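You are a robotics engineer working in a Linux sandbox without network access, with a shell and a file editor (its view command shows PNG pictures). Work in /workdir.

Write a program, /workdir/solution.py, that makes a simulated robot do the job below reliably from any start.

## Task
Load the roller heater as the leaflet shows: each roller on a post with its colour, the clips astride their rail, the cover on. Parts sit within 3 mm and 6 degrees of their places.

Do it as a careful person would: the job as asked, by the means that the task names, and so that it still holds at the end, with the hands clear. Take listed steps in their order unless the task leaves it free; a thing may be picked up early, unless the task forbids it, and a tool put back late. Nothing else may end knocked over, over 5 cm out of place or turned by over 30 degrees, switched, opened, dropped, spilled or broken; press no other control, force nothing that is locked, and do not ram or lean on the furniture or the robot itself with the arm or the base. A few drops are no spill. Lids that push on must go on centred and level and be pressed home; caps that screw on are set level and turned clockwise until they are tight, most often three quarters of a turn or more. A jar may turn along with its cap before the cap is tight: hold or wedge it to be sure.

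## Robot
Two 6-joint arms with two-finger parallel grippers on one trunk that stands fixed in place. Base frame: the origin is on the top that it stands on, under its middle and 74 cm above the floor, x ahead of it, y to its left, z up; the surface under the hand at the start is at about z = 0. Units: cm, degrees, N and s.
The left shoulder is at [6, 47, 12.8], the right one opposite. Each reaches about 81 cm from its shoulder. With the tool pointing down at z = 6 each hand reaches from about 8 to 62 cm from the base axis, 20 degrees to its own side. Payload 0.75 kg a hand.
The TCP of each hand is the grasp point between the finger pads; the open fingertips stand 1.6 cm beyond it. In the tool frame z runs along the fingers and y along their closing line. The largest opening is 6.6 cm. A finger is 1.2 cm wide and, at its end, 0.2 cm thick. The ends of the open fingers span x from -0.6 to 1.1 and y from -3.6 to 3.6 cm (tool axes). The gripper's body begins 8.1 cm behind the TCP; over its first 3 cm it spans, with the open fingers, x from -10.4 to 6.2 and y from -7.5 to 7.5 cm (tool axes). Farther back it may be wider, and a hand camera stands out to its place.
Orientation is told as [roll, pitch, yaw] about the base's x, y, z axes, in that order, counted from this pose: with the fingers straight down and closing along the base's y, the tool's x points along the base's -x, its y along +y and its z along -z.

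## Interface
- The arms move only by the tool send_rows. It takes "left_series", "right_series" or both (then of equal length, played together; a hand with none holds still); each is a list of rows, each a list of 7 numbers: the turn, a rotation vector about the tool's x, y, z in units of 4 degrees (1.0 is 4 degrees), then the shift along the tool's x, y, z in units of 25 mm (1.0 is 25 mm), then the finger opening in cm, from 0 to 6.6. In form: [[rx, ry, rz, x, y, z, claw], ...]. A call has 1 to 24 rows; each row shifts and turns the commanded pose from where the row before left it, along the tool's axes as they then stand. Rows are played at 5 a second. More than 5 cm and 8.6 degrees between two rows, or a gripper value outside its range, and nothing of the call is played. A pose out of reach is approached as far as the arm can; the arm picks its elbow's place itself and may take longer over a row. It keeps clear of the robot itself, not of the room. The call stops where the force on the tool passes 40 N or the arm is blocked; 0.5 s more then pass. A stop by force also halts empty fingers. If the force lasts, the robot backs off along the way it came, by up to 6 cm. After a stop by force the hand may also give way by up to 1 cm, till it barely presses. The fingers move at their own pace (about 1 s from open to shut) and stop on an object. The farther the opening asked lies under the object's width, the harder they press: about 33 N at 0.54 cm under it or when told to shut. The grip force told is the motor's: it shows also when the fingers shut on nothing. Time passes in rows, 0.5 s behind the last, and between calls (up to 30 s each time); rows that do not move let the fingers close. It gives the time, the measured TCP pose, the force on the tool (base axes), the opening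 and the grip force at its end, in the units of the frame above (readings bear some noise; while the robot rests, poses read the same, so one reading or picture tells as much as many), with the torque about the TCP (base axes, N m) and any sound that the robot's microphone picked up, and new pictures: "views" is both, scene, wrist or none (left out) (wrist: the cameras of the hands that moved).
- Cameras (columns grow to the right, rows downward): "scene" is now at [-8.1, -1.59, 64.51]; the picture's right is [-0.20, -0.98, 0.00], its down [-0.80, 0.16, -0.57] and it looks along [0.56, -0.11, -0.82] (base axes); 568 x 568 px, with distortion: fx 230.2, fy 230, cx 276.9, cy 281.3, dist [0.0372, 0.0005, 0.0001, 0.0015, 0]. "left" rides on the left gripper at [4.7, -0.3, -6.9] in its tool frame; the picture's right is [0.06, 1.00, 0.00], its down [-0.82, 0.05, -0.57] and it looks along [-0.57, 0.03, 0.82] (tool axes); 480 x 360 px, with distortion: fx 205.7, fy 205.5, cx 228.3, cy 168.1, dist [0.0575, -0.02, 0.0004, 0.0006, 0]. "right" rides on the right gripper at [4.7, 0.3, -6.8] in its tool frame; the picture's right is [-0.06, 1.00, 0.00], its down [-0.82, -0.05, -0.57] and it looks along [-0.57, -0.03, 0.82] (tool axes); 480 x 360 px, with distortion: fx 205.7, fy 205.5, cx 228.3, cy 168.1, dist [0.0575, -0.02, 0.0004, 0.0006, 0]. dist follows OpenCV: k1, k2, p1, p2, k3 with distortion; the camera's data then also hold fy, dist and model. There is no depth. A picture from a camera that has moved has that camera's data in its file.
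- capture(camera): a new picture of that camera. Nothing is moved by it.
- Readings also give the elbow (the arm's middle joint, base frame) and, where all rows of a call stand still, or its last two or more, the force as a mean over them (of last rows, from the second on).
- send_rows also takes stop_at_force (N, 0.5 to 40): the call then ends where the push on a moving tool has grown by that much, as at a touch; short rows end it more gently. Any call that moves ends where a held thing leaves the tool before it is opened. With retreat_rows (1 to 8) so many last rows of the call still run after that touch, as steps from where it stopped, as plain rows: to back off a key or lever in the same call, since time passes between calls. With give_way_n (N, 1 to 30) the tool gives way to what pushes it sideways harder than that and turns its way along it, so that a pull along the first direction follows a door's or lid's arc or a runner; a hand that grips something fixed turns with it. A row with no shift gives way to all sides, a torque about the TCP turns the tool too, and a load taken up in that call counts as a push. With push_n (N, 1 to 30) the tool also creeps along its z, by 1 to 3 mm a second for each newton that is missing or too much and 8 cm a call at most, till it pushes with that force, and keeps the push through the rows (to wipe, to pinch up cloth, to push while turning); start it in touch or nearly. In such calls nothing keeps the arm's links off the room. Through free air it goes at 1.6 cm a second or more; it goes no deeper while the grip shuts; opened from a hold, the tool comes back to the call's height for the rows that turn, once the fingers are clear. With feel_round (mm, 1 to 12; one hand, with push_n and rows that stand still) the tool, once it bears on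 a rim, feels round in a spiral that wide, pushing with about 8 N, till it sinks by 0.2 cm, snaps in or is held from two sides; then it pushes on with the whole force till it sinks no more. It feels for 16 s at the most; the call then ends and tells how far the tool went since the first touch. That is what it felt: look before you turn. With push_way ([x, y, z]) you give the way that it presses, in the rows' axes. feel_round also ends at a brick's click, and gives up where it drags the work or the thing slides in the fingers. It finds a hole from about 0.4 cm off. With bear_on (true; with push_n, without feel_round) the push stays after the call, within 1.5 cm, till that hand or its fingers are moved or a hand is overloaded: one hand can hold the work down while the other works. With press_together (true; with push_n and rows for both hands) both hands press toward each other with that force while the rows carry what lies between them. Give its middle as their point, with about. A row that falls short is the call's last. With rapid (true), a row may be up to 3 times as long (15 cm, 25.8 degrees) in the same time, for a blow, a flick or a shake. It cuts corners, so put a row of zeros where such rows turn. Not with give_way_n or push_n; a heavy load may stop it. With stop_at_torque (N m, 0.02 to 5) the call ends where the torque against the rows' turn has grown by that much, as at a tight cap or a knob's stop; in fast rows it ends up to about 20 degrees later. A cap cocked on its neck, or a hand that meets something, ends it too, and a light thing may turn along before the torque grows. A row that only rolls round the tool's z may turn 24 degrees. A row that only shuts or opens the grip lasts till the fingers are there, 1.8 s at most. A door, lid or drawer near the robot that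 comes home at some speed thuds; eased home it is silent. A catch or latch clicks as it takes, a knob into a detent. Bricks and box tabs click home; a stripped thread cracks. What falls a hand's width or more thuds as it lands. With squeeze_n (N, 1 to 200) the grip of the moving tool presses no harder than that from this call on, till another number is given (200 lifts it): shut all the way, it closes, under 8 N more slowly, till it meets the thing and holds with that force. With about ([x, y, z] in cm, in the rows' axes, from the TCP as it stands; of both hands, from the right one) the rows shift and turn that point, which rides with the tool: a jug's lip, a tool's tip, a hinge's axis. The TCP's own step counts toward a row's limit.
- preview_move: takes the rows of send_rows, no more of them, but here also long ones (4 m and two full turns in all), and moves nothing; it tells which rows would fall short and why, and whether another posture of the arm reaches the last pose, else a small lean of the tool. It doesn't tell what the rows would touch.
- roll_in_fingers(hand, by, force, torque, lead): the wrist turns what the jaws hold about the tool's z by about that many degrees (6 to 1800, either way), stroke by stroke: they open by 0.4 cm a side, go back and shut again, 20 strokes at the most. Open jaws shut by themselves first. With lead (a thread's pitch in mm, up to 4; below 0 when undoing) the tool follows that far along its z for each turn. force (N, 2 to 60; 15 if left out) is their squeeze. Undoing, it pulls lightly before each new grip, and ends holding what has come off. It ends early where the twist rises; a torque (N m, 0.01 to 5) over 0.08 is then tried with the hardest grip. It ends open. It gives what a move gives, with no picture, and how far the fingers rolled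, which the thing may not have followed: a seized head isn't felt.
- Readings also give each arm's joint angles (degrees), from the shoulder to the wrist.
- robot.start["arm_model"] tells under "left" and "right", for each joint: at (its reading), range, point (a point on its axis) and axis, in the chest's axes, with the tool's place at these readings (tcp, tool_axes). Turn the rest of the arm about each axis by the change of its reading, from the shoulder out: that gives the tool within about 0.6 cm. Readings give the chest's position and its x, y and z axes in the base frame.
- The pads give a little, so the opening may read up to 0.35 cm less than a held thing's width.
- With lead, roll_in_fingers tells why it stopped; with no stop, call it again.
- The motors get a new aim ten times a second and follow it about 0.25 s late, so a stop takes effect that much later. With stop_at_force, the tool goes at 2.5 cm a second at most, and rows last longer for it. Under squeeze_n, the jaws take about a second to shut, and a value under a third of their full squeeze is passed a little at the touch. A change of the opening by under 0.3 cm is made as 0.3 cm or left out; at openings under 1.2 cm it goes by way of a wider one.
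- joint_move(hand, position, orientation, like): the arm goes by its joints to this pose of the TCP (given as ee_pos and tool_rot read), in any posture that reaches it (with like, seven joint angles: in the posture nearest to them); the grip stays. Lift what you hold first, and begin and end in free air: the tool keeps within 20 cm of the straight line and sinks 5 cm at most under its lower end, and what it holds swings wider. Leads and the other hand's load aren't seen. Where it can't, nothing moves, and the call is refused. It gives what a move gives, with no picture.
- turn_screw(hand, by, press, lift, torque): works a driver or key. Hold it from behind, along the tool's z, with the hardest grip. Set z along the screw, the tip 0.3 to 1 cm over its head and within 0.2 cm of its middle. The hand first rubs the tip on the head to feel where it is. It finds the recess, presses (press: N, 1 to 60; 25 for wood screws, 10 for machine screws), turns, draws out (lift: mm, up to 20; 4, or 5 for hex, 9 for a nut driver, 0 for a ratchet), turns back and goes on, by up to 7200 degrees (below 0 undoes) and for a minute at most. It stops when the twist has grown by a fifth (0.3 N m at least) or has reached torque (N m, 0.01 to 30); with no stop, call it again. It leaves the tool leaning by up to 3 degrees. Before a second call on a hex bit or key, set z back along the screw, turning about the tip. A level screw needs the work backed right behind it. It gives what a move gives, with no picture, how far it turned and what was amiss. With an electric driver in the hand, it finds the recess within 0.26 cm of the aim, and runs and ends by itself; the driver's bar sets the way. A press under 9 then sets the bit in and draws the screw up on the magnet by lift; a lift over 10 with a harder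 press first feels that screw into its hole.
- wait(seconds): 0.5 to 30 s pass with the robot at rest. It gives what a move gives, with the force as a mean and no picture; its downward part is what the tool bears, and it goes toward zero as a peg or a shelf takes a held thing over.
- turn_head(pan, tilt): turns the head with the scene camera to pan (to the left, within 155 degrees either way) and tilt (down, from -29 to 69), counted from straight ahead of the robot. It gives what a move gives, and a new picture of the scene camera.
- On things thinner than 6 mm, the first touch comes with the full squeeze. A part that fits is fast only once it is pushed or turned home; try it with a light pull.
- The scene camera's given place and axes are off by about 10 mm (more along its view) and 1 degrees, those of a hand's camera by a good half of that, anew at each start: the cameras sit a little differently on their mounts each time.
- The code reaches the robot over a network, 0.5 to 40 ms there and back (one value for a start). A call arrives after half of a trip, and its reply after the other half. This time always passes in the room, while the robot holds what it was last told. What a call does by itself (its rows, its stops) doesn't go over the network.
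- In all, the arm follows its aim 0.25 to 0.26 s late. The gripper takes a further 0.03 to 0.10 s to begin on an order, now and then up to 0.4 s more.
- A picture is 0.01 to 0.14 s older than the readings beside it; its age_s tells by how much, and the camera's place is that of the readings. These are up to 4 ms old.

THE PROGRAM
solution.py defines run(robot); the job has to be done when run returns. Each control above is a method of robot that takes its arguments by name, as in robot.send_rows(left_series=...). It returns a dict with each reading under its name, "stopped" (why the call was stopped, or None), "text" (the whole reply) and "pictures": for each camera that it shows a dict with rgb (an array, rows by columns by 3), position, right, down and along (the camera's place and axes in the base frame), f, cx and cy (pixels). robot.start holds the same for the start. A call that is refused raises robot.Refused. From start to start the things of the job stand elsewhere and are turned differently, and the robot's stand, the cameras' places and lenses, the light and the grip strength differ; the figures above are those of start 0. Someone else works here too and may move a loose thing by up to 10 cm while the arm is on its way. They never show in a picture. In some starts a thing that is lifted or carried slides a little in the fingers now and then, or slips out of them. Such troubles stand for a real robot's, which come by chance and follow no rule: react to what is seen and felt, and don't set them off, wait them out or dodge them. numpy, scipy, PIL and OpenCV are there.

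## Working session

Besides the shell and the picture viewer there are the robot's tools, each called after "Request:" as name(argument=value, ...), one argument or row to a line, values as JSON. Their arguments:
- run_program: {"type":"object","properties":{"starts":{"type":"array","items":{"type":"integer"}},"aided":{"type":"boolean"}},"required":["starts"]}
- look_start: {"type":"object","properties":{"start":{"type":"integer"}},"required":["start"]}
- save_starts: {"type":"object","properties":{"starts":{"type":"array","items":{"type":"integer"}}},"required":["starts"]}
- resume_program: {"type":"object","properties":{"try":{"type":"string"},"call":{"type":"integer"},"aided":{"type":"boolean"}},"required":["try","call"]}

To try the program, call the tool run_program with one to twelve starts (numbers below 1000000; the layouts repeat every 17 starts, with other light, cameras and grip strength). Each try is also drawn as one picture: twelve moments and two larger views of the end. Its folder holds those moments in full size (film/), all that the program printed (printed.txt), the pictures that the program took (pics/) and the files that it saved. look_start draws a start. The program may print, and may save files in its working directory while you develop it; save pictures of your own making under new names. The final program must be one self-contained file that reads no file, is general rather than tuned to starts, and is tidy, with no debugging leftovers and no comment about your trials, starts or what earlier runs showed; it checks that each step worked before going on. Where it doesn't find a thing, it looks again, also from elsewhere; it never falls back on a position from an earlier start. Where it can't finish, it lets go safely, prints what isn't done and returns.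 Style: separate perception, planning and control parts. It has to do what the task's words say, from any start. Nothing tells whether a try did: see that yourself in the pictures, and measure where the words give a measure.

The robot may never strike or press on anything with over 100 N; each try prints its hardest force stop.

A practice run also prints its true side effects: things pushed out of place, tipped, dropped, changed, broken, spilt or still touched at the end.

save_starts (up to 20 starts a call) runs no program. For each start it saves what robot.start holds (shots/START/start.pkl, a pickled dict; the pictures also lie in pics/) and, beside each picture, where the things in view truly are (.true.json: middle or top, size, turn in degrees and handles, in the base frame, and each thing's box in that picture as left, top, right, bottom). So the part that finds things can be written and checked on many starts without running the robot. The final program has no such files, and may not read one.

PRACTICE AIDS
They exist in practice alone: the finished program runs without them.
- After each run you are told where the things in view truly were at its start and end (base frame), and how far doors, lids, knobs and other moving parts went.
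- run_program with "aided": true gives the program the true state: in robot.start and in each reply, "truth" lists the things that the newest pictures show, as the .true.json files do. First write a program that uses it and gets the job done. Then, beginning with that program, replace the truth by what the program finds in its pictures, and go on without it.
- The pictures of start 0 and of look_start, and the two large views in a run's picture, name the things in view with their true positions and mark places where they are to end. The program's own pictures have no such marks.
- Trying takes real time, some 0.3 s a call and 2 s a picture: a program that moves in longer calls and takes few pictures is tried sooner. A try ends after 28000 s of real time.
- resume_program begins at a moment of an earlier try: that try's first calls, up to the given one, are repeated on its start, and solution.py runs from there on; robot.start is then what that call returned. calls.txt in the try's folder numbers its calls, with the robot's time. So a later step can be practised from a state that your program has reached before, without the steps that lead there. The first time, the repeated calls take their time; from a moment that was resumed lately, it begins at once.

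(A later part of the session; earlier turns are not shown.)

View /workdir/runs/002_start1/pics/000_scene.png

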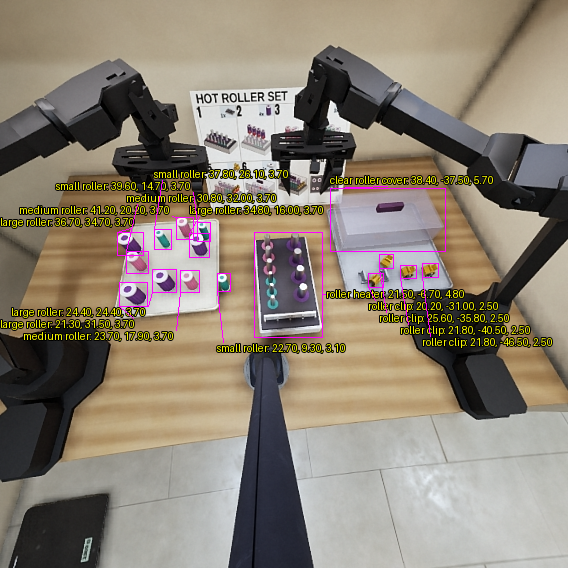

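```bash
cd /workdir; mkdir -p tmp; cat > tmp/mont.py <<'E'
import pickle, cv2, numpy as np, json
ims=[]
for s in range(17):
    d=pickle.load(open(f'shots/{s}/start.pkl','rb'))
    im=d['pictures']['scene']['rgb'][150:390,90:490]
    im=cv2.resize(np.ascontiguousarray(im),None,fx=2,fy=2,interpolation=cv2.INTER_CUBIC)
    cv2.putText(im,str(s),(10,40),0,1.2,(255,0,0),2)
    ims.append(im)
    t=json.load(open(f'shots/{s}/pics/000_scene.true.json'))
    print(s,d['left_ee_pos'],d['right_ee_pos'],d['head pan, tilt'],d['pictures']['scene']['position'],d['chest position'])
    for th in t['things']:
        print('   ',th['name'],th['centre'],th['size'],th['yaw'],th['tilt'],th['foot_top_z'],{k:v for k,v in th.items() if k not in('name','centre','size','yaw','tilt','foot_top_z','box')} or '')
ims.append(np.zeros_like(ims[0]))
for k in range(3):
    a=ims[k*6:k*6+6]
    m=np.vstack([np.hstack(a[i:i+2]) for i in (0,2,4)])
    cv2.imwrite(f'tmp/mont{k}.png',m[...,::-1])
E
python3 tmp/mont.py
```

```text
0 [27.29, 9.89, 28.15] [36.08, -21.23, 23.71] [-11.4, 55.1] [-8.1  -1.59 64.51] [0.0, 0.01, 12.81]
    roller heater [23.9, -9.5, 4.8] [27.0, 15.0, 9.6] 87.0 0 [0.0, 9.6] 
    large roller [48.6, 26.2, 3.7] [3.7, 3.7, 6.2] 151.0 0 [0.6, 6.8] 
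    large roller [38.9, 1.2, 3.1] [3.7, 3.7, 6.2] -33.0 0 [0.0, 6.2] 
    large roller [32.8, 19.0, 3.7] [3.7, 3.7, 6.2] -90.0 0 [0.6, 6.8] 
    large roller [26.3, 26.5, 3.7] [3.7, 3.7, 6.2] -90.0 0 [0.6, 6.8] 
    medium roller [47.5, 16.0, 3.7] [2.9, 2.9, 6.2] 78.0 0 [0.6, 6.8] 
    medium roller [35.8, 27.0, 3.7] [2.9, 2.9, 6.2] -90.0 0 [0.6, 6.8] 
    medium roller [28.5, 11.0, 3.7] [2.9, 2.9, 6.2] 177.0 0 [0.6, 6.8] 
    small roller [39.6, 22.2, 3.7] [2.3, 2.3, 6.2] -90.0 0 [0.6, 6.8] 
    small roller [26.9, 21.9, 3.7] [2.3, 2.3, 6.2] -180.0 0 [0.6, 6.8] 
    small roller [28.1, 17.5, 3.7] [2.3, 2.3, 6.2] -15.0 0 [0.6, 6.8] 
    roller clip [29.8, -33.5, 2.5] [2.5, 2.4, 3.8] -94.0 0 [0.6, 4.4] 
    roller clip [30.5, -39.8, 2.5] [2.5, 2.4, 3.8] 21.0 0 [0.6, 4.4] 
    roller clip [26.8, -45.5, 2.5] [2.5, 2.4, 3.8] -90.0 0 [0.6, 4.4] 
    roller clip [26.8, -51.5, 2.5] [2.5, 2.4, 3.8] -90.0 0 [0.6, 4.4] 
    clear roller cover [43.4, -42.5, 5.7] [26.6, 14.6, 10.2] -90.0 0 [0.6, 10.8] 
1 [32.17, 14.87, 23.63] [33.48, -11.57, 23.59] [-6.6, 62.0] [-8.91 -0.83 63.6 ] [0.01, 0.01, 12.81]
    roller heater [21.5, -6.7, 4.8] [27.0, 15.0, 9.6] 179.0 0 [0.0, 9.6] 
    large roller [36.7, 34.7, 3.7] [3.7, 3.7, 6.2] 126.0 0 [0.6, 6.8] 
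    large roller [34.8, 16.0, 3.7] [3.7, 3.7, 6.2] -90.0 0 [0.6, 6.8] 
    large roller [24.4, 24.4, 3.7] [3.7, 3.7, 6.2] -171.0 0 [0.6, 6.8] 
    large roller [21.3, 31.5, 3.7] [3.7, 3.7, 6.2] -90.0 0 [0.6, 6.8] 
    medium roller [41.2, 20.2, 3.7] [2.9, 2.9, 6.2] -139.0 0 [0.6, 6.8] 
    medium roller [30.8, 32.0, 3.7] [2.9, 2.9, 6.2] -90.0 0 [0.6, 6.8] 
    medium roller [23.7, 17.9, 3.7] [2.9, 2.9, 6.2] 125.0 0 [0.6, 6.8] 
    small roller [39.6, 14.7, 3.7] [2.3, 2.3, 6.2] -39.0 0 [0.6, 6.8] 
    small roller [37.8, 26.1, 3.7] [2.3, 2.3, 6.2] 30.0 0 [0.6, 6.8] 
    small roller [22.7, 9.3, 3.1] [2.3, 2.3, 6.2] 76.0 0 [0.0, 6.2] 
    roller clip [20.2, -31.0, 2.5] [2.5, 2.4, 3.8] -142.0 1 [0.6, 4.4] 
    roller clip [25.6, -35.8, 2.5] [2.5, 2.4, 3.8] -45.0 0 [0.6, 4.4] 
    roller clip [21.8, -40.5, 2.5] [2.5, 2.4, 3.8] -90.0 0 [0.6, 4.4] 
    roller clip [21.8, -46.5, 2.5] [2.5, 2.4, 3.8] -90.0 0 [0.6, 4.4] 
    clear roller cover [38.4, -37.5, 5.7] [26.6, 14.6, 10.2] -90.0 0 [0.6, 10.8] 
2 [33.59, 11.31, 23.55] [33.35, -11.96, 25.95] [-7.7, 59.9] [-8.63 -1.   63.87] [0.01, 0.0, 12.81]
    roller heater [23.7, -7.7, 4.8] [27.0, 15.0, 9.6] -155.0 0 [0.0, 9.6] 
    large roller [43.0, 20.6, 3.7] [3.7, 3.7, 6.2] 174.0 0 [0.6, 6.8] 
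    large roller [33.0, 15.5, 3.7] [3.7, 3.7, 6.2] -94.0 0 [0.6, 6.8] 
    large roller [25.3, 23.3, 3.7] [3.7, 3.7, 6.2] 107.0 0 [0.6, 6.8] 
    large roller [21.3, 31.5, 3.7] [3.7, 3.7, 6.2] -90.0 0 [0.6, 6.8] 
    medium roller [41.7, 26.0, 3.7] [2.9, 2.9, 6.2] 83.0 0 [0.6, 6.8] 
    medium roller [30.8, 32.0, 3.7] [2.9, 2.9, 6.2] -90.0 0 [0.6, 6.8] 
    medium roller [33.1, 8.5, 3.1] [2.9, 2.9, 6.2] 4.0 0 [0.0, 6.2] 
    small roller [42.1, 15.8, 3.7] [2.3, 2.3, 6.2] -90.0 0 [0.6, 6.8] 
    small roller [31.6, 25.2, 3.7] [2.3, 2.3, 6.2] -169.0 0 [0.6, 6.8] 
    small roller [25.1, 8.9, 3.1] [2.3, 2.3, 6.2] 72.0 0 [0.0, 6.2] 
    roller clip [26.7, -31.6, 2.5] [2.5, 2.4, 3.8] -125.0 0 [0.6, 4.4] 
    roller clip [25.1, -25.4, 2.5] [2.5, 2.4, 3.8] 135.0 0 [0.6, 4.4] 
    roller clip [21.8, -40.5, 2.5] [2.5, 2.4, 3.8] -90.0 0 [0.6, 4.4] 
    roller clip [21.8, -46.5, 2.5] [2.5, 2.4, 3.8] -90.0 0 [0.6, 4.4] 
    clear roller cover [38.4, -37.5, 5.7] [26.6, 14.6, 10.2] -90.0 0 [0.6, 10.8] 
3 [28.94, 20.46, 28.45] [34.78, -6.98, 23.46] [-4.0, 58.5] [-8.4  -0.53 64.04] [0.01, 0.0, 12.79]
    roller heater [28.3, -3.4, 4.8] [27.0, 15.0, 9.6] 165.0 0 [0.0, 9.6] 
    large roller [46.7, 39.6, 3.7] [3.7, 3.7, 6.2] -176.0 0 [0.6, 6.8] 
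    large roller [39.8, 21.0, 3.7] [3.7, 3.7, 6.2] -90.0 0 [0.6, 6.8] 
    large roller [34.1, 19.9, 3.7] [3.7, 3.7, 6.2] -67.0 0 [0.6, 6.8] 
    large roller [26.3, 36.5, 3.7] [3.7, 3.7, 6.2] -90.0 0 [0.6, 6.8] 
    medium roller [26.5, 30.6, 3.7] [2.9, 2.9, 6.2] -104.0 0 [0.6, 6.8] 
    medium roller [35.8, 37.0, 3.7] [2.9, 2.9, 6.2] -90.0 0 [0.6, 6.8] 
    medium roller [24.0, 24.2, 3.7] [2.9, 2.9, 6.2] -58.0 0 [0.6, 6.8] 
    small roller [48.0, 24.2, 3.7] [2.3, 2.3, 6.2] 74.0 0 [0.6, 6.8] 
    small roller [41.4, 39.8, 3.7] [2.3, 2.3, 6.2] 180.0 0 [0.6, 6.8] 
    small roller [37.4, 11.5, 3.1] [2.3, 2.3, 6.2] 135.0 0 [0.0, 6.2] 
    roller clip [24.3, -26.9, 2.5] [2.5, 2.4, 3.8] 29.0 0 [0.6, 4.4] 
    roller clip [30.4, -25.5, 2.5] [2.5, 2.4, 3.8] -29.0 0 [0.6, 4.4] 
    roller clip [26.1, -37.4, 2.5] [2.5, 2.4, 3.8] -106.0 0 [0.6, 4.4] 
    roller clip [23.0, -44.4, 2.5] [2.5, 2.4, 3.8] -140.0 0 [0.6, 4.4] 
    clear roller cover [42.3, -33.2, 5.7] [26.6, 14.6, 10.2] -93.0 0 [0.6, 10.8] 
4 [30.77, 17.58, 23.6] [28.38, -6.09, 27.09] [-4.9, 57.5] [-8.27 -0.67 64.18] [-0.0, 0.03, 12.79]
    roller heater [26.2, -2.2, 4.8] [27.0, 15.0, 9.6] -8.0 0 [0.0, 9.6] 
    large roller [46.3, 37.0, 3.7] [3.7, 3.7, 6.2] -90.0 0 [0.6, 6.8] 
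    large roller [38.7, 23.3, 3.7] [3.7, 3.7, 6.2] -136.0 0 [0.6, 6.8] 
    large roller [32.6, 26.3, 3.7] [3.7, 3.7, 6.2] 5.0 0 [0.6, 6.8] 
    large roller [26.3, 36.5, 3.7] [3.7, 3.7, 6.2] -90.0 0 [0.6, 6.8] 
    medium roller [46.9, 31.8, 3.7] [2.9, 2.9, 6.2] 138.0 0 [0.6, 6.8] 
    medium roller [35.8, 37.0, 3.7] [2.9, 2.9, 6.2] -90.0 0 [0.6, 6.8] 
    medium roller [26.3, 21.0, 3.7] [2.9, 2.9, 6.2] -90.0 0 [0.6, 6.8] 
    small roller [49.6, 20.1, 3.7] [2.3, 2.3, 6.2] -39.0 0 [0.6, 6.8] 
    small roller [40.9, 35.7, 3.7] [2.3, 2.3, 6.2] 107.0 0 [0.6, 6.8] 
    small roller [27.4, 28.9, 3.7] [2.3, 2.3, 6.2] 151.0 0 [0.6, 6.8] 
    roller clip [37.8, -16.8, 1.9] [2.5, 2.4, 3.8] 109.0 0 [0.0, 3.8] 
    roller clip [30.0, -25.6, 2.5] [2.5, 2.4, 3.8] -95.0 0 [0.6, 4.4] 
    roller clip [25.8, -38.2, 2.5] [2.5, 2.4, 3.8] -92.0 0 [0.6, 4.4] 
    roller clip [25.7, -44.2, 2.5] [2.5, 2.4, 3.8] -92.0 0 [0.6, 4.4] 
    clear roller cover [42.5, -35.7, 5.7] [26.6, 14.6, 10.2] -92.0 0 [0.6, 10.8] 
5 [31.74, 15.79, 26.18] [33.77, -10.5, 23.43] [-4.0, 64.1] [-9.18 -0.48 63.34] [-0.0, 0.01, 12.8]
    roller heater [30.5, -0.4, 4.8] [27.0, 15.0, 9.6] 142.0 0 [0.0, 9.6] 
    large roller [46.6, 29.3, 3.7] [3.7, 3.7, 6.2] -163.0 0 [0.6, 6.8] 
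    large roller [40.6, 18.5, 3.7] [3.7, 3.7, 6.2] -40.0 0 [0.6, 6.8] 
    large roller [35.6, 28.5, 3.7] [3.7, 3.7, 6.2] 129.0 0 [0.6, 6.8] 
    large roller [26.3, 36.5, 3.7] [3.7, 3.7, 6.2] -90.0 0 [0.6, 6.8] 
    medium roller [40.2, 39.9, 3.7] [2.9, 2.9, 6.2] -172.0 0 [0.6, 6.8] 
    medium roller [35.8, 37.0, 3.7] [2.9, 2.9, 6.2] -90.0 0 [0.6, 6.8] 
    medium roller [34.9, 18.7, 3.7] [2.9, 2.9, 6.2] -162.0 0 [0.6, 6.8] 
    small roller [49.2, 40.4, 3.7] [2.3, 2.3, 6.2] -45.0 0 [0.6, 6.8] 
    small roller [45.1, 34.8, 3.7] [2.3, 2.3, 6.2] 17.0 0 [0.6, 6.8] 
    small roller [28.5, 28.3, 3.7] [2.3, 2.3, 6.2] 5.0 0 [0.6, 6.8] 
    roller clip [23.6, -21.7, 2.5] [2.5, 2.4, 3.8] 146.0 0 [0.6, 4.4] 
    roller clip [32.0, -28.0, 2.5] [2.5, 2.4, 3.8] 133.0 0 [0.6, 4.4] 
    roller clip [26.4, -34.5, 2.5] [2.5, 2.4, 3.8] -91.0 0 [0.6, 4.4] 
    roller clip [26.3, -40.5, 2.5] [2.5, 2.4, 3.8] -91.0 0 [0.6, 4.4] 
    clear roller cover [43.0, -31.9, 5.7] [26.6, 14.6, 10.2] -91.0 0 [0.6, 10.8] 
6 [31.69, 15.86, 27.17] [33.19, -12.34, 23.57] [-2.8, 48.9] [-7.22 -0.44 65.43] [-0.0, -0.02, 12.79]
    roller heater [26.2, -0.1, 4.8] [27.0, 15.0, 9.6] 174.0 0 [0.0, 9.6] 
    large roller [47.2, 28.8, 3.7] [3.7, 3.7, 6.2] -174.0 0 [0.6, 6.8] 
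    large roller [33.1, 24.1, 3.7] [3.7, 3.7, 6.2] -1.0 0 [0.6, 6.8] 
    large roller [26.0, 26.6, 3.7] [3.7, 3.7, 6.2] -134.0 0 [0.6, 6.8] 
    large roller [26.3, 36.5, 3.7] [3.7, 3.7, 6.2] -90.0 0 [0.6, 6.8] 
    medium roller [40.8, 34.2, 3.7] [2.9, 2.9, 6.2] -76.0 0 [0.6, 6.8] 
    medium roller [35.8, 37.0, 3.7] [2.9, 2.9, 6.2] -90.0 0 [0.6, 6.8] 
    medium roller [31.6, 12.3, 3.1] [2.9, 2.9, 6.2] 83.0 0 [0.0, 6.2] 
    small roller [47.0, 18.3, 3.7] [2.3, 2.3, 6.2] -179.0 0 [0.6, 6.8] 
    small roller [42.7, 26.6, 3.7] [2.3, 2.3, 6.2] 2.0 0 [0.6, 6.8] 
    small roller [33.0, 18.6, 3.7] [2.3, 2.3, 6.2] 67.0 0 [0.6, 6.8] 
    roller clip [28.4, -14.6, 1.9] [2.5, 2.4, 3.8] 43.0 0 [0.0, 3.8] 
    roller clip [31.9, -22.4, 2.5] [2.5, 2.4, 3.8] 177.0 0 [0.6, 4.4] 
    roller clip [25.7, -32.1, 2.5] [2.5, 2.4, 3.8] 75.0 0 [0.6, 4.4] 
    roller clip [24.1, -39.0, 2.5] [2.5, 2.4, 3.8] -5.0 0 [0.6, 4.4] 
    clear roller cover [42.4, -33.8, 5.7] [26.6, 14.6, 10.2] -94.0 0 [0.6, 10.8] 
7 [31.3, 16.62, 23.51] [35.04, -5.3, 23.3] [-3.1, 58.2] [-8.35 -0.41 64.08] [0.01, -0.03, 12.8]
    roller heater [27.7, 0.2, 4.8] [27.0, 15.0, 9.6] -84.0 0 [0.0, 9.6] 
    large roller [48.0, 21.5, 3.7] [3.7, 3.7, 6.2] -150.0 0 [0.6, 6.8] 
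    large roller [35.0, 27.0, 3.7] [3.7, 3.7, 6.2] 174.0 0 [0.6, 6.8] 
    large roller [28.7, 29.4, 3.7] [3.7, 3.7, 6.2] -159.0 0 [0.6, 6.8] 
    large roller [26.3, 36.5, 3.7] [3.7, 3.7, 6.2] -90.0 0 [0.6, 6.8] 
    medium roller [47.4, 29.0, 3.7] [2.9, 2.9, 6.2] -157.0 0 [0.6, 6.8] 
    medium roller [35.8, 37.0, 3.7] [2.9, 2.9, 6.2] -90.0 0 [0.6, 6.8] 
    medium roller [26.3, 21.0, 3.7] [2.9, 2.9, 6.2] -90.0 0 [0.6, 6.8] 
    small roller [41.5, 35.3, 3.7] [2.3, 2.3, 6.2] -111.0 0 [0.6, 6.8] 
    small roller [47.2, 37.6, 3.7] [2.3, 2.3, 6.2] -49.0 0 [0.6, 6.8] 
    small roller [35.1, 20.5, 3.7] [2.3, 2.3, 6.2] 86.0 0 [0.6, 6.8] 
    roller clip [23.7, -21.7, 2.5] [2.5, 2.4, 3.8] 87.0 0 [0.6, 4.4] 
    roller clip [29.9, -29.6, 2.5] [2.5, 2.4, 3.8] 167.0 0 [0.6, 4.4] 
    roller clip [26.8, -35.5, 2.5] [2.5, 2.4, 3.8] -90.0 0 [0.6, 4.4] 
    roller clip [26.8, -41.5, 2.5] [2.5, 2.4, 3.8] -90.0 0 [0.6, 4.4] 
    clear roller cover [43.4, -32.5, 5.7] [26.6, 14.6, 10.2] -90.0 0 [0.6, 10.8] 
8 [30.76, 17.64, 23.55] [33.6, -11.18, 23.54] [-2.5, 50.9] [-7.44 -0.39 65.12] [-0.0, 0.02, 12.8]
    roller heater [29.6, -3.5, 4.8] [27.0, 15.0, 9.6] 9.0 0 [0.0, 9.6] 
    large roller [41.5, 35.1, 3.7] [3.7, 3.7, 6.2] -83.0 0 [0.6, 6.8] 
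    large roller [40.5, 23.8, 3.7] [3.7, 3.7, 6.2] -154.0 0 [0.6, 6.8] 
    large roller [31.6, 27.3, 3.7] [3.7, 3.7, 6.2] -36.0 0 [0.6, 6.8] 
    large roller [26.3, 36.5, 3.7] [3.7, 3.7, 6.2] -90.0 0 [0.6, 6.8] 
    medium roller [49.0, 21.4, 3.7] [2.9, 2.9, 6.2] 6.0 0 [0.6, 6.8] 
    medium roller [35.8, 37.0, 3.7] [2.9, 2.9, 6.2] -90.0 0 [0.6, 6.8] 
    medium roller [28.2, 18.5, 3.7] [2.9, 2.9, 6.2] -112.0 0 [0.6, 6.8] 
    small roller [52.7, 36.5, 3.1] [2.3, 2.3, 6.2] -46.0 0 [0.0, 6.2] 
    small roller [26.1, 30.2, 3.7] [2.3, 2.3, 6.2] 38.0 0 [0.6, 6.8] 
    small roller [28.0, 9.2, 3.1] [2.3, 2.3, 6.2] 87.0 0 [0.0, 6.2] 
    roller clip [31.4, -24.4, 2.5] [2.5, 2.4, 3.8] -114.0 0 [0.6, 4.4] 
    roller clip [24.5, -28.3, 2.5] [2.5, 2.4, 3.8] -12.0 0 [0.6, 4.4] 
    roller clip [26.8, -35.3, 2.5] [2.5, 2.4, 3.8] 5.0 0 [0.6, 4.4] 
    roller clip [26.0, -43.2, 2.5] [2.5, 2.4, 3.8] -91.0 0 [0.6, 4.4] 
    clear roller cover [42.7, -34.4, 5.7] [26.6, 14.6, 10.2] -91.0 0 [0.6, 10.8] 
9 [33.9, 10.35, 23.51] [34.54, -23.57, 26.12] [-14.5, 55.1] [-8.19 -2.02 64.51] [0.0, 0.01, 12.8]
    roller heater [24.3, -14.8, 4.8] [27.0, 15.0, 9.6] 9.0 0 [0.0, 9.6] 
    large roller [47.7, 24.8, 3.7] [3.7, 3.7, 6.2] -102.0 0 [0.6, 6.8] 
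    large roller [27.3, 4.0, 3.1] [3.7, 3.7, 6.2] 96.0 0 [0.0, 6.2] 
    large roller [27.8, 19.7, 3.7] [3.7, 3.7, 6.2] -7.0 0 [0.6, 6.8] 
    large roller [28.1, 28.4, 3.7] [3.7, 3.7, 6.2] -102.0 0 [0.6, 6.8] 
    medium roller [46.0, 16.4, 3.7] [2.9, 2.9, 6.2] -102.0 0 [0.6, 6.8] 
    medium roller [37.5, 26.9, 3.7] [2.9, 2.9, 6.2] -102.0 0 [0.6, 6.8] 
    medium roller [31.5, -1.5, 3.1] [2.9, 2.9, 6.2] 16.0 0 [0.0, 6.2] 
    small roller [43.7, 10.1, 3.7] [2.3, 2.3, 6.2] -129.0 0 [0.6, 6.8] 
    small roller [42.6, 21.7, 3.7] [2.3, 2.3, 6.2] -98.0 0 [0.6, 6.8] 
    small roller [40.0, 0.6, 3.1] [2.3, 2.3, 6.2] -27.0 0 [0.0, 6.2] 
    roller clip [24.1, -31.8, 2.5] [2.5, 2.4, 3.8] -125.0 0 [0.6, 4.4] 
    roller clip [32.0, -37.5, 2.5] [2.5, 2.4, 3.8] -153.0 0 [0.6, 4.4] 
    roller clip [19.2, -54.2, 1.9] [2.5, 2.4, 3.8] -88.0 0 [0.0, 3.8] 
    roller clip [24.9, -41.9, 2.5] [2.5, 2.4, 3.8] -11.0 0 [0.6, 4.4] 
    clear roller cover [43.4, -42.5, 5.7] [26.6, 14.6, 10.2] -90.0 0 [0.6, 10.8] 
10 [27.49, 22.35, 31.31] [39.69, -47.06, 30.81] [-3.1, 60.3] [-8.63 -0.39 63.81] [0.01, -0.01, 12.79]
    roller heater [30.2, 1.6, 4.8] [27.0, 15.0, 9.6] -8.0 0 [0.0, 9.6] 
    large roller [43.3, 37.4, 3.7] [3.7, 3.7, 6.2] -42.0 0 [0.6, 6.8] 
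    large roller [33.6, 22.6, 3.7] [3.7, 3.7, 6.2] -46.0 0 [0.6, 6.8] 
    large roller [32.8, 29.0, 3.7] [3.7, 3.7, 6.2] -90.0 0 [0.6, 6.8] 
    large roller [26.3, 36.5, 3.7] [3.7, 3.7, 6.2] -90.0 0 [0.6, 6.8] 
    medium roller [45.1, 25.7, 3.7] [2.9, 2.9, 6.2] -139.0 0 [0.6, 6.8] 
    medium roller [35.8, 37.0, 3.7] [2.9, 2.9, 6.2] -90.0 0 [0.6, 6.8] 
    medium roller [23.3, 20.9, 3.7] [2.9, 2.9, 6.2] -53.0 0 [0.6, 6.8] 
    small roller [50.4, 43.4, 3.1] [2.3, 2.3, 6.2] 75.0 0 [0.0, 6.2] 
    small roller [44.9, 31.9, 3.7] [2.3, 2.3, 6.2] 80.0 0 [0.6, 6.8] 
    small roller [28.2, 25.9, 3.7] [2.3, 2.3, 6.2] -108.0 0 [0.6, 6.8] 
    roller clip [32.4, -23.0, 2.5] [2.5, 2.4, 3.8] 100.0 0 [0.6, 4.4] 
    roller clip [41.5, -13.7, 1.9] [2.5, 2.4, 3.8] 147.0 0 [0.0, 3.8] 
    roller clip [26.8, -35.5, 2.5] [2.5, 2.4, 3.8] -90.0 0 [0.6, 4.4] 
    roller clip [18.4, -43.4, 1.9] [2.5, 2.4, 3.8] -9.0 0 [0.0, 3.8] 
    clear roller cover [43.4, -32.5, 5.7] [26.6, 14.6, 10.2] -90.0 0 [0.6, 10.8] 
11 [34.71, 7.02, 23.32] [30.22, -18.42, 25.69] [-10.6, 51.3] [-7.62 -1.57 65.05] [-0.0, -0.01, 12.8]
    roller heater [29.2, -11.1, 4.8] [27.0, 15.0, 9.6] -86.0 0 [0.0, 9.6] 
    large roller [45.2, 18.1, 3.7] [3.7, 3.7, 6.2] -29.0 0 [0.6, 6.8] 
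    large roller [39.8, 11.0, 3.7] [3.7, 3.7, 6.2] -90.0 0 [0.6, 6.8] 
    large roller [30.4, 17.0, 3.7] [3.7, 3.7, 6.2] -57.0 0 [0.6, 6.8] 
    large roller [26.3, 26.5, 3.7] [3.7, 3.7, 6.2] -90.0 0 [0.6, 6.8] 
    medium roller [40.6, 25.0, 3.7] [2.9, 2.9, 6.2] -151.0 0 [0.6, 6.8] 
    medium roller [35.8, 27.0, 3.7] [2.9, 2.9, 6.2] -90.0 0 [0.6, 6.8] 
    medium roller [24.1, 19.1, 3.7] [2.9, 2.9, 6.2] -136.0 0 [0.6, 6.8] 
    small roller [49.1, 10.9, 3.7] [2.3, 2.3, 6.2] -159.0 0 [0.6, 6.8] 
    small roller [45.8, 25.5, 3.7] [2.3, 2.3, 6.2] -102.0 0 [0.6, 6.8] 
    small roller [32.7, 11.2, 3.7] [2.3, 2.3, 6.2] -90.0 0 [0.6, 6.8] 
    roller clip [30.1, -30.2, 2.5] [2.5, 2.4, 3.8] -33.0 0 [0.6, 4.4] 
    roller clip [33.1, -40.6, 2.5] [2.5, 2.4, 3.8] -126.0 0 [0.6, 4.4] 
    roller clip [26.8, -45.5, 2.5] [2.5, 2.4, 3.8] -90.0 0 [0.6, 4.4] 
    roller clip [26.8, -51.5, 2.5] [2.5, 2.4, 3.8] -90.0 0 [0.6, 4.4] 
    clear roller cover [43.4, -42.5, 5.7] [26.6, 14.6, 10.2] -90.0 0 [0.6, 10.8] 
12 [34.9, 6.18, 23.48] [30.84, -17.45, 23.66] [-12.4, 51.3] [-7.67 -1.84 65.07] [0.0, -0.01, 12.8]
    roller heater [31.4, -14.7, 4.8] [27.0, 15.0, 9.6] -16.0 0 [0.0, 9.6] 
    large roller [46.6, 20.3, 3.7] [3.7, 3.7, 6.2] 117.0 0 [0.6, 6.8] 
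    large roller [39.8, 11.0, 3.7] [3.7, 3.7, 6.2] -90.0 0 [0.6, 6.8] 
    large roller [24.7, 16.2, 3.7] [3.7, 3.7, 6.2] 64.0 0 [0.6, 6.8] 
    large roller [26.3, 26.5, 3.7] [3.7, 3.7, 6.2] -90.0 0 [0.6, 6.8] 
    medium roller [31.7, 20.1, 3.7] [2.9, 2.9, 6.2] 99.0 0 [0.6, 6.8] 
    medium roller [35.8, 27.0, 3.7] [2.9, 2.9, 6.2] -90.0 0 [0.6, 6.8] 
    medium roller [30.4, 14.1, 3.7] [2.9, 2.9, 6.2] -27.0 0 [0.6, 6.8] 
    small roller [52.7, 13.7, 3.1] [2.3, 2.3, 6.2] 106.0 0 [0.0, 6.2] 
    small roller [39.8, 20.0, 3.7] [2.3, 2.3, 6.2] -90.0 0 [0.6, 6.8] 
    small roller [33.9, 8.3, 3.7] [2.3, 2.3, 6.2] -6.0 0 [0.6, 6.8] 
    roller clip [31.8, -34.4, 2.5] [2.5, 2.4, 3.8] 107.0 0 [0.6, 4.4] 
    roller clip [22.7, -37.9, 2.5] [2.5, 2.4, 3.8] 171.0 2 [0.6, 4.5] 
    roller clip [26.2, -45.0, 2.5] [2.5, 2.4, 3.8] -92.0 0 [0.6, 4.4] 
    roller clip [26.5, -53.9, 2.5] [2.5, 2.4, 3.8] 70.0 0 [0.6, 4.4] 
    clear roller cover [42.9, -42.4, 5.7] [26.6, 14.6, 10.2] -92.0 0 [0.6, 10.8] 
13 [31.37, 16.47, 23.63] [33.04, -12.8, 26.21] [-4.4, 61.3] [-8.79 -0.55 63.68] [-0.0, -0.01, 12.82]
    roller heater [32.7, 0.8, 4.8] [27.0, 15.0, 9.6] 148.0 0 [0.0, 9.6] 
    large roller [46.1, 33.2, 3.7] [3.7, 3.7, 6.2] -39.0 0 [0.6, 6.8] 
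    large roller [40.3, 22.5, 3.7] [3.7, 3.7, 6.2] 7.0 0 [0.6, 6.8] 
    large roller [32.8, 29.0, 3.7] [3.7, 3.7, 6.2] -90.0 0 [0.6, 6.8] 
    large roller [26.3, 36.5, 3.7] [3.7, 3.7, 6.2] -90.0 0 [0.6, 6.8] 
    medium roller [49.4, 26.3, 3.7] [2.9, 2.9, 6.2] 44.0 0 [0.6, 6.8] 
    medium roller [35.8, 37.0, 3.7] [2.9, 2.9, 6.2] -90.0 0 [0.6, 6.8] 
    medium roller [24.3, 18.0, 3.7] [2.9, 2.9, 6.2] -179.0 0 [0.6, 6.8] 
    small roller [40.8, 40.3, 3.7] [2.3, 2.3, 6.2] -95.0 0 [0.6, 6.8] 
    small roller [47.0, 18.6, 3.7] [2.3, 2.3, 6.2] 167.0 0 [0.6, 6.8] 
    small roller [23.3, 26.2, 3.7] [2.3, 2.3, 6.2] -173.0 0 [0.6, 6.8] 
    roller clip [25.7, -26.4, 2.5] [2.5, 2.4, 3.8] -2.0 0 [0.6, 4.4] 
    roller clip [33.3, -21.5, 2.5] [2.5, 2.4, 3.8] 4.0 0 [0.6, 4.4] 
    roller clip [26.9, -33.9, 2.5] [2.5, 2.4, 3.8] -94.0 0 [0.6, 4.4] 
    roller clip [23.9, -42.9, 2.5] [2.5, 2.4, 3.8] -45.0 0 [0.6, 4.4] 
    clear roller cover [43.4, -32.5, 5.7] [26.6, 14.6, 10.2] -90.0 0 [0.6, 10.8] 
14 [32.13, 14.97, 28.46] [33.57, -11.36, 23.48] [-2.6, 47.7] [-7.08 -0.42 65.61] [0.02, 0.01, 12.83]
    roller heater [32.8, -2.8, 4.8] [27.0, 15.0, 9.6] -2.0 0 [0.0, 9.6] 
    large roller [46.3, 33.7, 3.7] [3.7, 3.7, 6.2] 19.0 0 [0.6, 6.8] 
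    large roller [40.1, 23.0, 3.7] [3.7, 3.7, 6.2] 22.0 0 [0.6, 6.8] 
    large roller [38.6, 11.7, 3.1] [3.7, 3.7, 6.2] -163.0 0 [0.0, 6.2] 
    large roller [26.3, 36.5, 3.7] [3.7, 3.7, 6.2] -90.0 0 [0.6, 6.8] 
    medium roller [46.4, 25.7, 3.7] [2.9, 2.9, 6.2] 15.0 0 [0.6, 6.8] 
    medium roller [35.8, 37.0, 3.7] [2.9, 2.9, 6.2] -90.0 0 [0.6, 6.8] 
    medium roller [33.0, 11.8, 3.1] [2.9, 2.9, 6.2] -91.0 0 [0.0, 6.2] 
    small roller [46.4, 18.0, 3.7] [2.3, 2.3, 6.2] -173.0 0 [0.6, 6.8] 
    small roller [39.8, 30.0, 3.7] [2.3, 2.3, 6.2] -90.0 0 [0.6, 6.8] 
    small roller [32.7, 21.2, 3.7] [2.3, 2.3, 6.2] -90.0 0 [0.6, 6.8] 
    roller clip [23.6, -22.9, 2.5] [2.5, 2.4, 3.8] 165.0 0 [0.6, 4.4] 
    roller clip [32.7, -21.6, 2.5] [2.5, 2.4, 3.8] -151.0 0 [0.6, 4.4] 
    roller clip [26.8, -35.5, 2.5] [2.5, 2.4, 3.8] -90.0 0 [0.6, 4.4] 
    roller clip [24.3, -39.8, 2.5] [2.5, 2.4, 3.8] 144.0 0 [0.6, 4.4] 
    clear roller cover [43.4, -32.5, 5.7] [26.6, 14.6, 10.2] -90.0 0 [0.6, 10.8] 
15 [29.27, 19.91, 27.14] [34.08, -9.65, 23.51] [-3.6, 56.2] [-8.09 -0.5  64.36] [-0.0, 0.0, 12.8]
    roller heater [29.2, -0.3, 4.8] [27.0, 15.0, 9.6] -91.0 0 [0.0, 9.6] 
    large roller [47.0, 38.6, 3.7] [3.7, 3.7, 6.2] 67.0 0 [0.6, 6.8] 
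    large roller [41.8, 13.5, 3.1] [3.7, 3.7, 6.2] 60.0 0 [0.0, 6.2] 
    large roller [32.8, 29.0, 3.7] [3.7, 3.7, 6.2] -90.0 0 [0.6, 6.8] 
    large roller [26.3, 36.5, 3.7] [3.7, 3.7, 6.2] -90.0 0 [0.6, 6.8] 
    medium roller [47.9, 31.4, 3.7] [2.9, 2.9, 6.2] -173.0 0 [0.6, 6.8] 
    medium roller [35.8, 37.0, 3.7] [2.9, 2.9, 6.2] -90.0 0 [0.6, 6.8] 
    medium roller [27.7, 28.4, 3.7] [2.9, 2.9, 6.2] 161.0 0 [0.6, 6.8] 
    small roller [47.1, 20.8, 3.7] [2.3, 2.3, 6.2] -90.0 0 [0.6, 6.8] 
    small roller [41.1, 34.3, 3.7] [2.3, 2.3, 6.2] -129.0 0 [0.6, 6.8] 
    small roller [24.7, 21.3, 3.7] [2.3, 2.3, 6.2] 133.0 0 [0.6, 6.8] 
    roller clip [23.4, -20.8, 2.5] [2.5, 2.4, 3.8] 63.0 0 [0.6, 4.4] 
    roller clip [30.9, -24.0, 2.5] [2.5, 2.4, 3.8] -105.0 0 [0.6, 4.4] 
    roller clip [26.8, -35.5, 2.5] [2.5, 2.4, 3.8] -90.0 0 [0.6, 4.4] 
    roller clip [26.8, -41.5, 2.5] [2.5, 2.4, 3.8] -90.0 0 [0.6, 4.4] 
    clear roller cover [43.4, -32.5, 5.7] [26.6, 14.6, 10.2] -90.0 0 [0.6, 10.8] 
16 [34.13, 9.58, 25.86] [34.49, -23.73, 25.93] [-11.8, 51.4] [-7.67 -1.73 65.05] [0.02, 0.01, 12.81]
    roller heater [30.2, -9.9, 4.8] [27.0, 15.0, 9.6] -94.0 0 [0.0, 9.6] 
    large roller [43.5, 24.3, 3.7] [3.7, 3.7, 6.2] 23.0 0 [0.6, 6.8] 
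    large roller [40.6, 8.5, 3.7] [3.7, 3.7, 6.2] 5.0 0 [0.6, 6.8] 
    large roller [31.6, 16.4, 3.7] [3.7, 3.7, 6.2] 72.0 0 [0.6, 6.8] 
    large roller [26.3, 26.5, 3.7] [3.7, 3.7, 6.2] -90.0 0 [0.6, 6.8] 
    medium roller [24.5, 21.4, 3.7] [2.9, 2.9, 6.2] 117.0 0 [0.6, 6.8] 
    medium roller [35.8, 27.0, 3.7] [2.9, 2.9, 6.2] -90.0 0 [0.6, 6.8] 
    medium roller [23.7, 15.1, 3.7] [2.9, 2.9, 6.2] -77.0 0 [0.6, 6.8] 
    small roller [49.6, 9.2, 3.7] [2.3, 2.3, 6.2] 80.0 0 [0.6, 6.8] 
    small roller [42.0, 15.9, 3.7] [2.3, 2.3, 6.2] 147.0 0 [0.6, 6.8] 
    small roller [35.9, 11.3, 3.7] [2.3, 2.3, 6.2] 165.0 0 [0.6, 6.8] 
    roller clip [32.0, -35.7, 2.5] [2.5, 2.4, 3.8] 108.0 0 [0.6, 4.4] 
    roller clip [32.0, -40.7, 2.5] [2.5, 2.4, 3.8] -94.0 0 [0.6, 4.4] 
    roller clip [25.2, -47.6, 2.5] [2.5, 2.4, 3.8] 111.0 0 [0.6, 4.4] 
    roller clip [24.5, -53.3, 2.5] [2.5, 2.4, 3.8] -77.0 0 [0.6, 4.4] 
    clear roller cover [42.7, -42.3, 5.7] [26.6, 14.6, 10.2] -93.0 0 [0.6, 10.8] 
```

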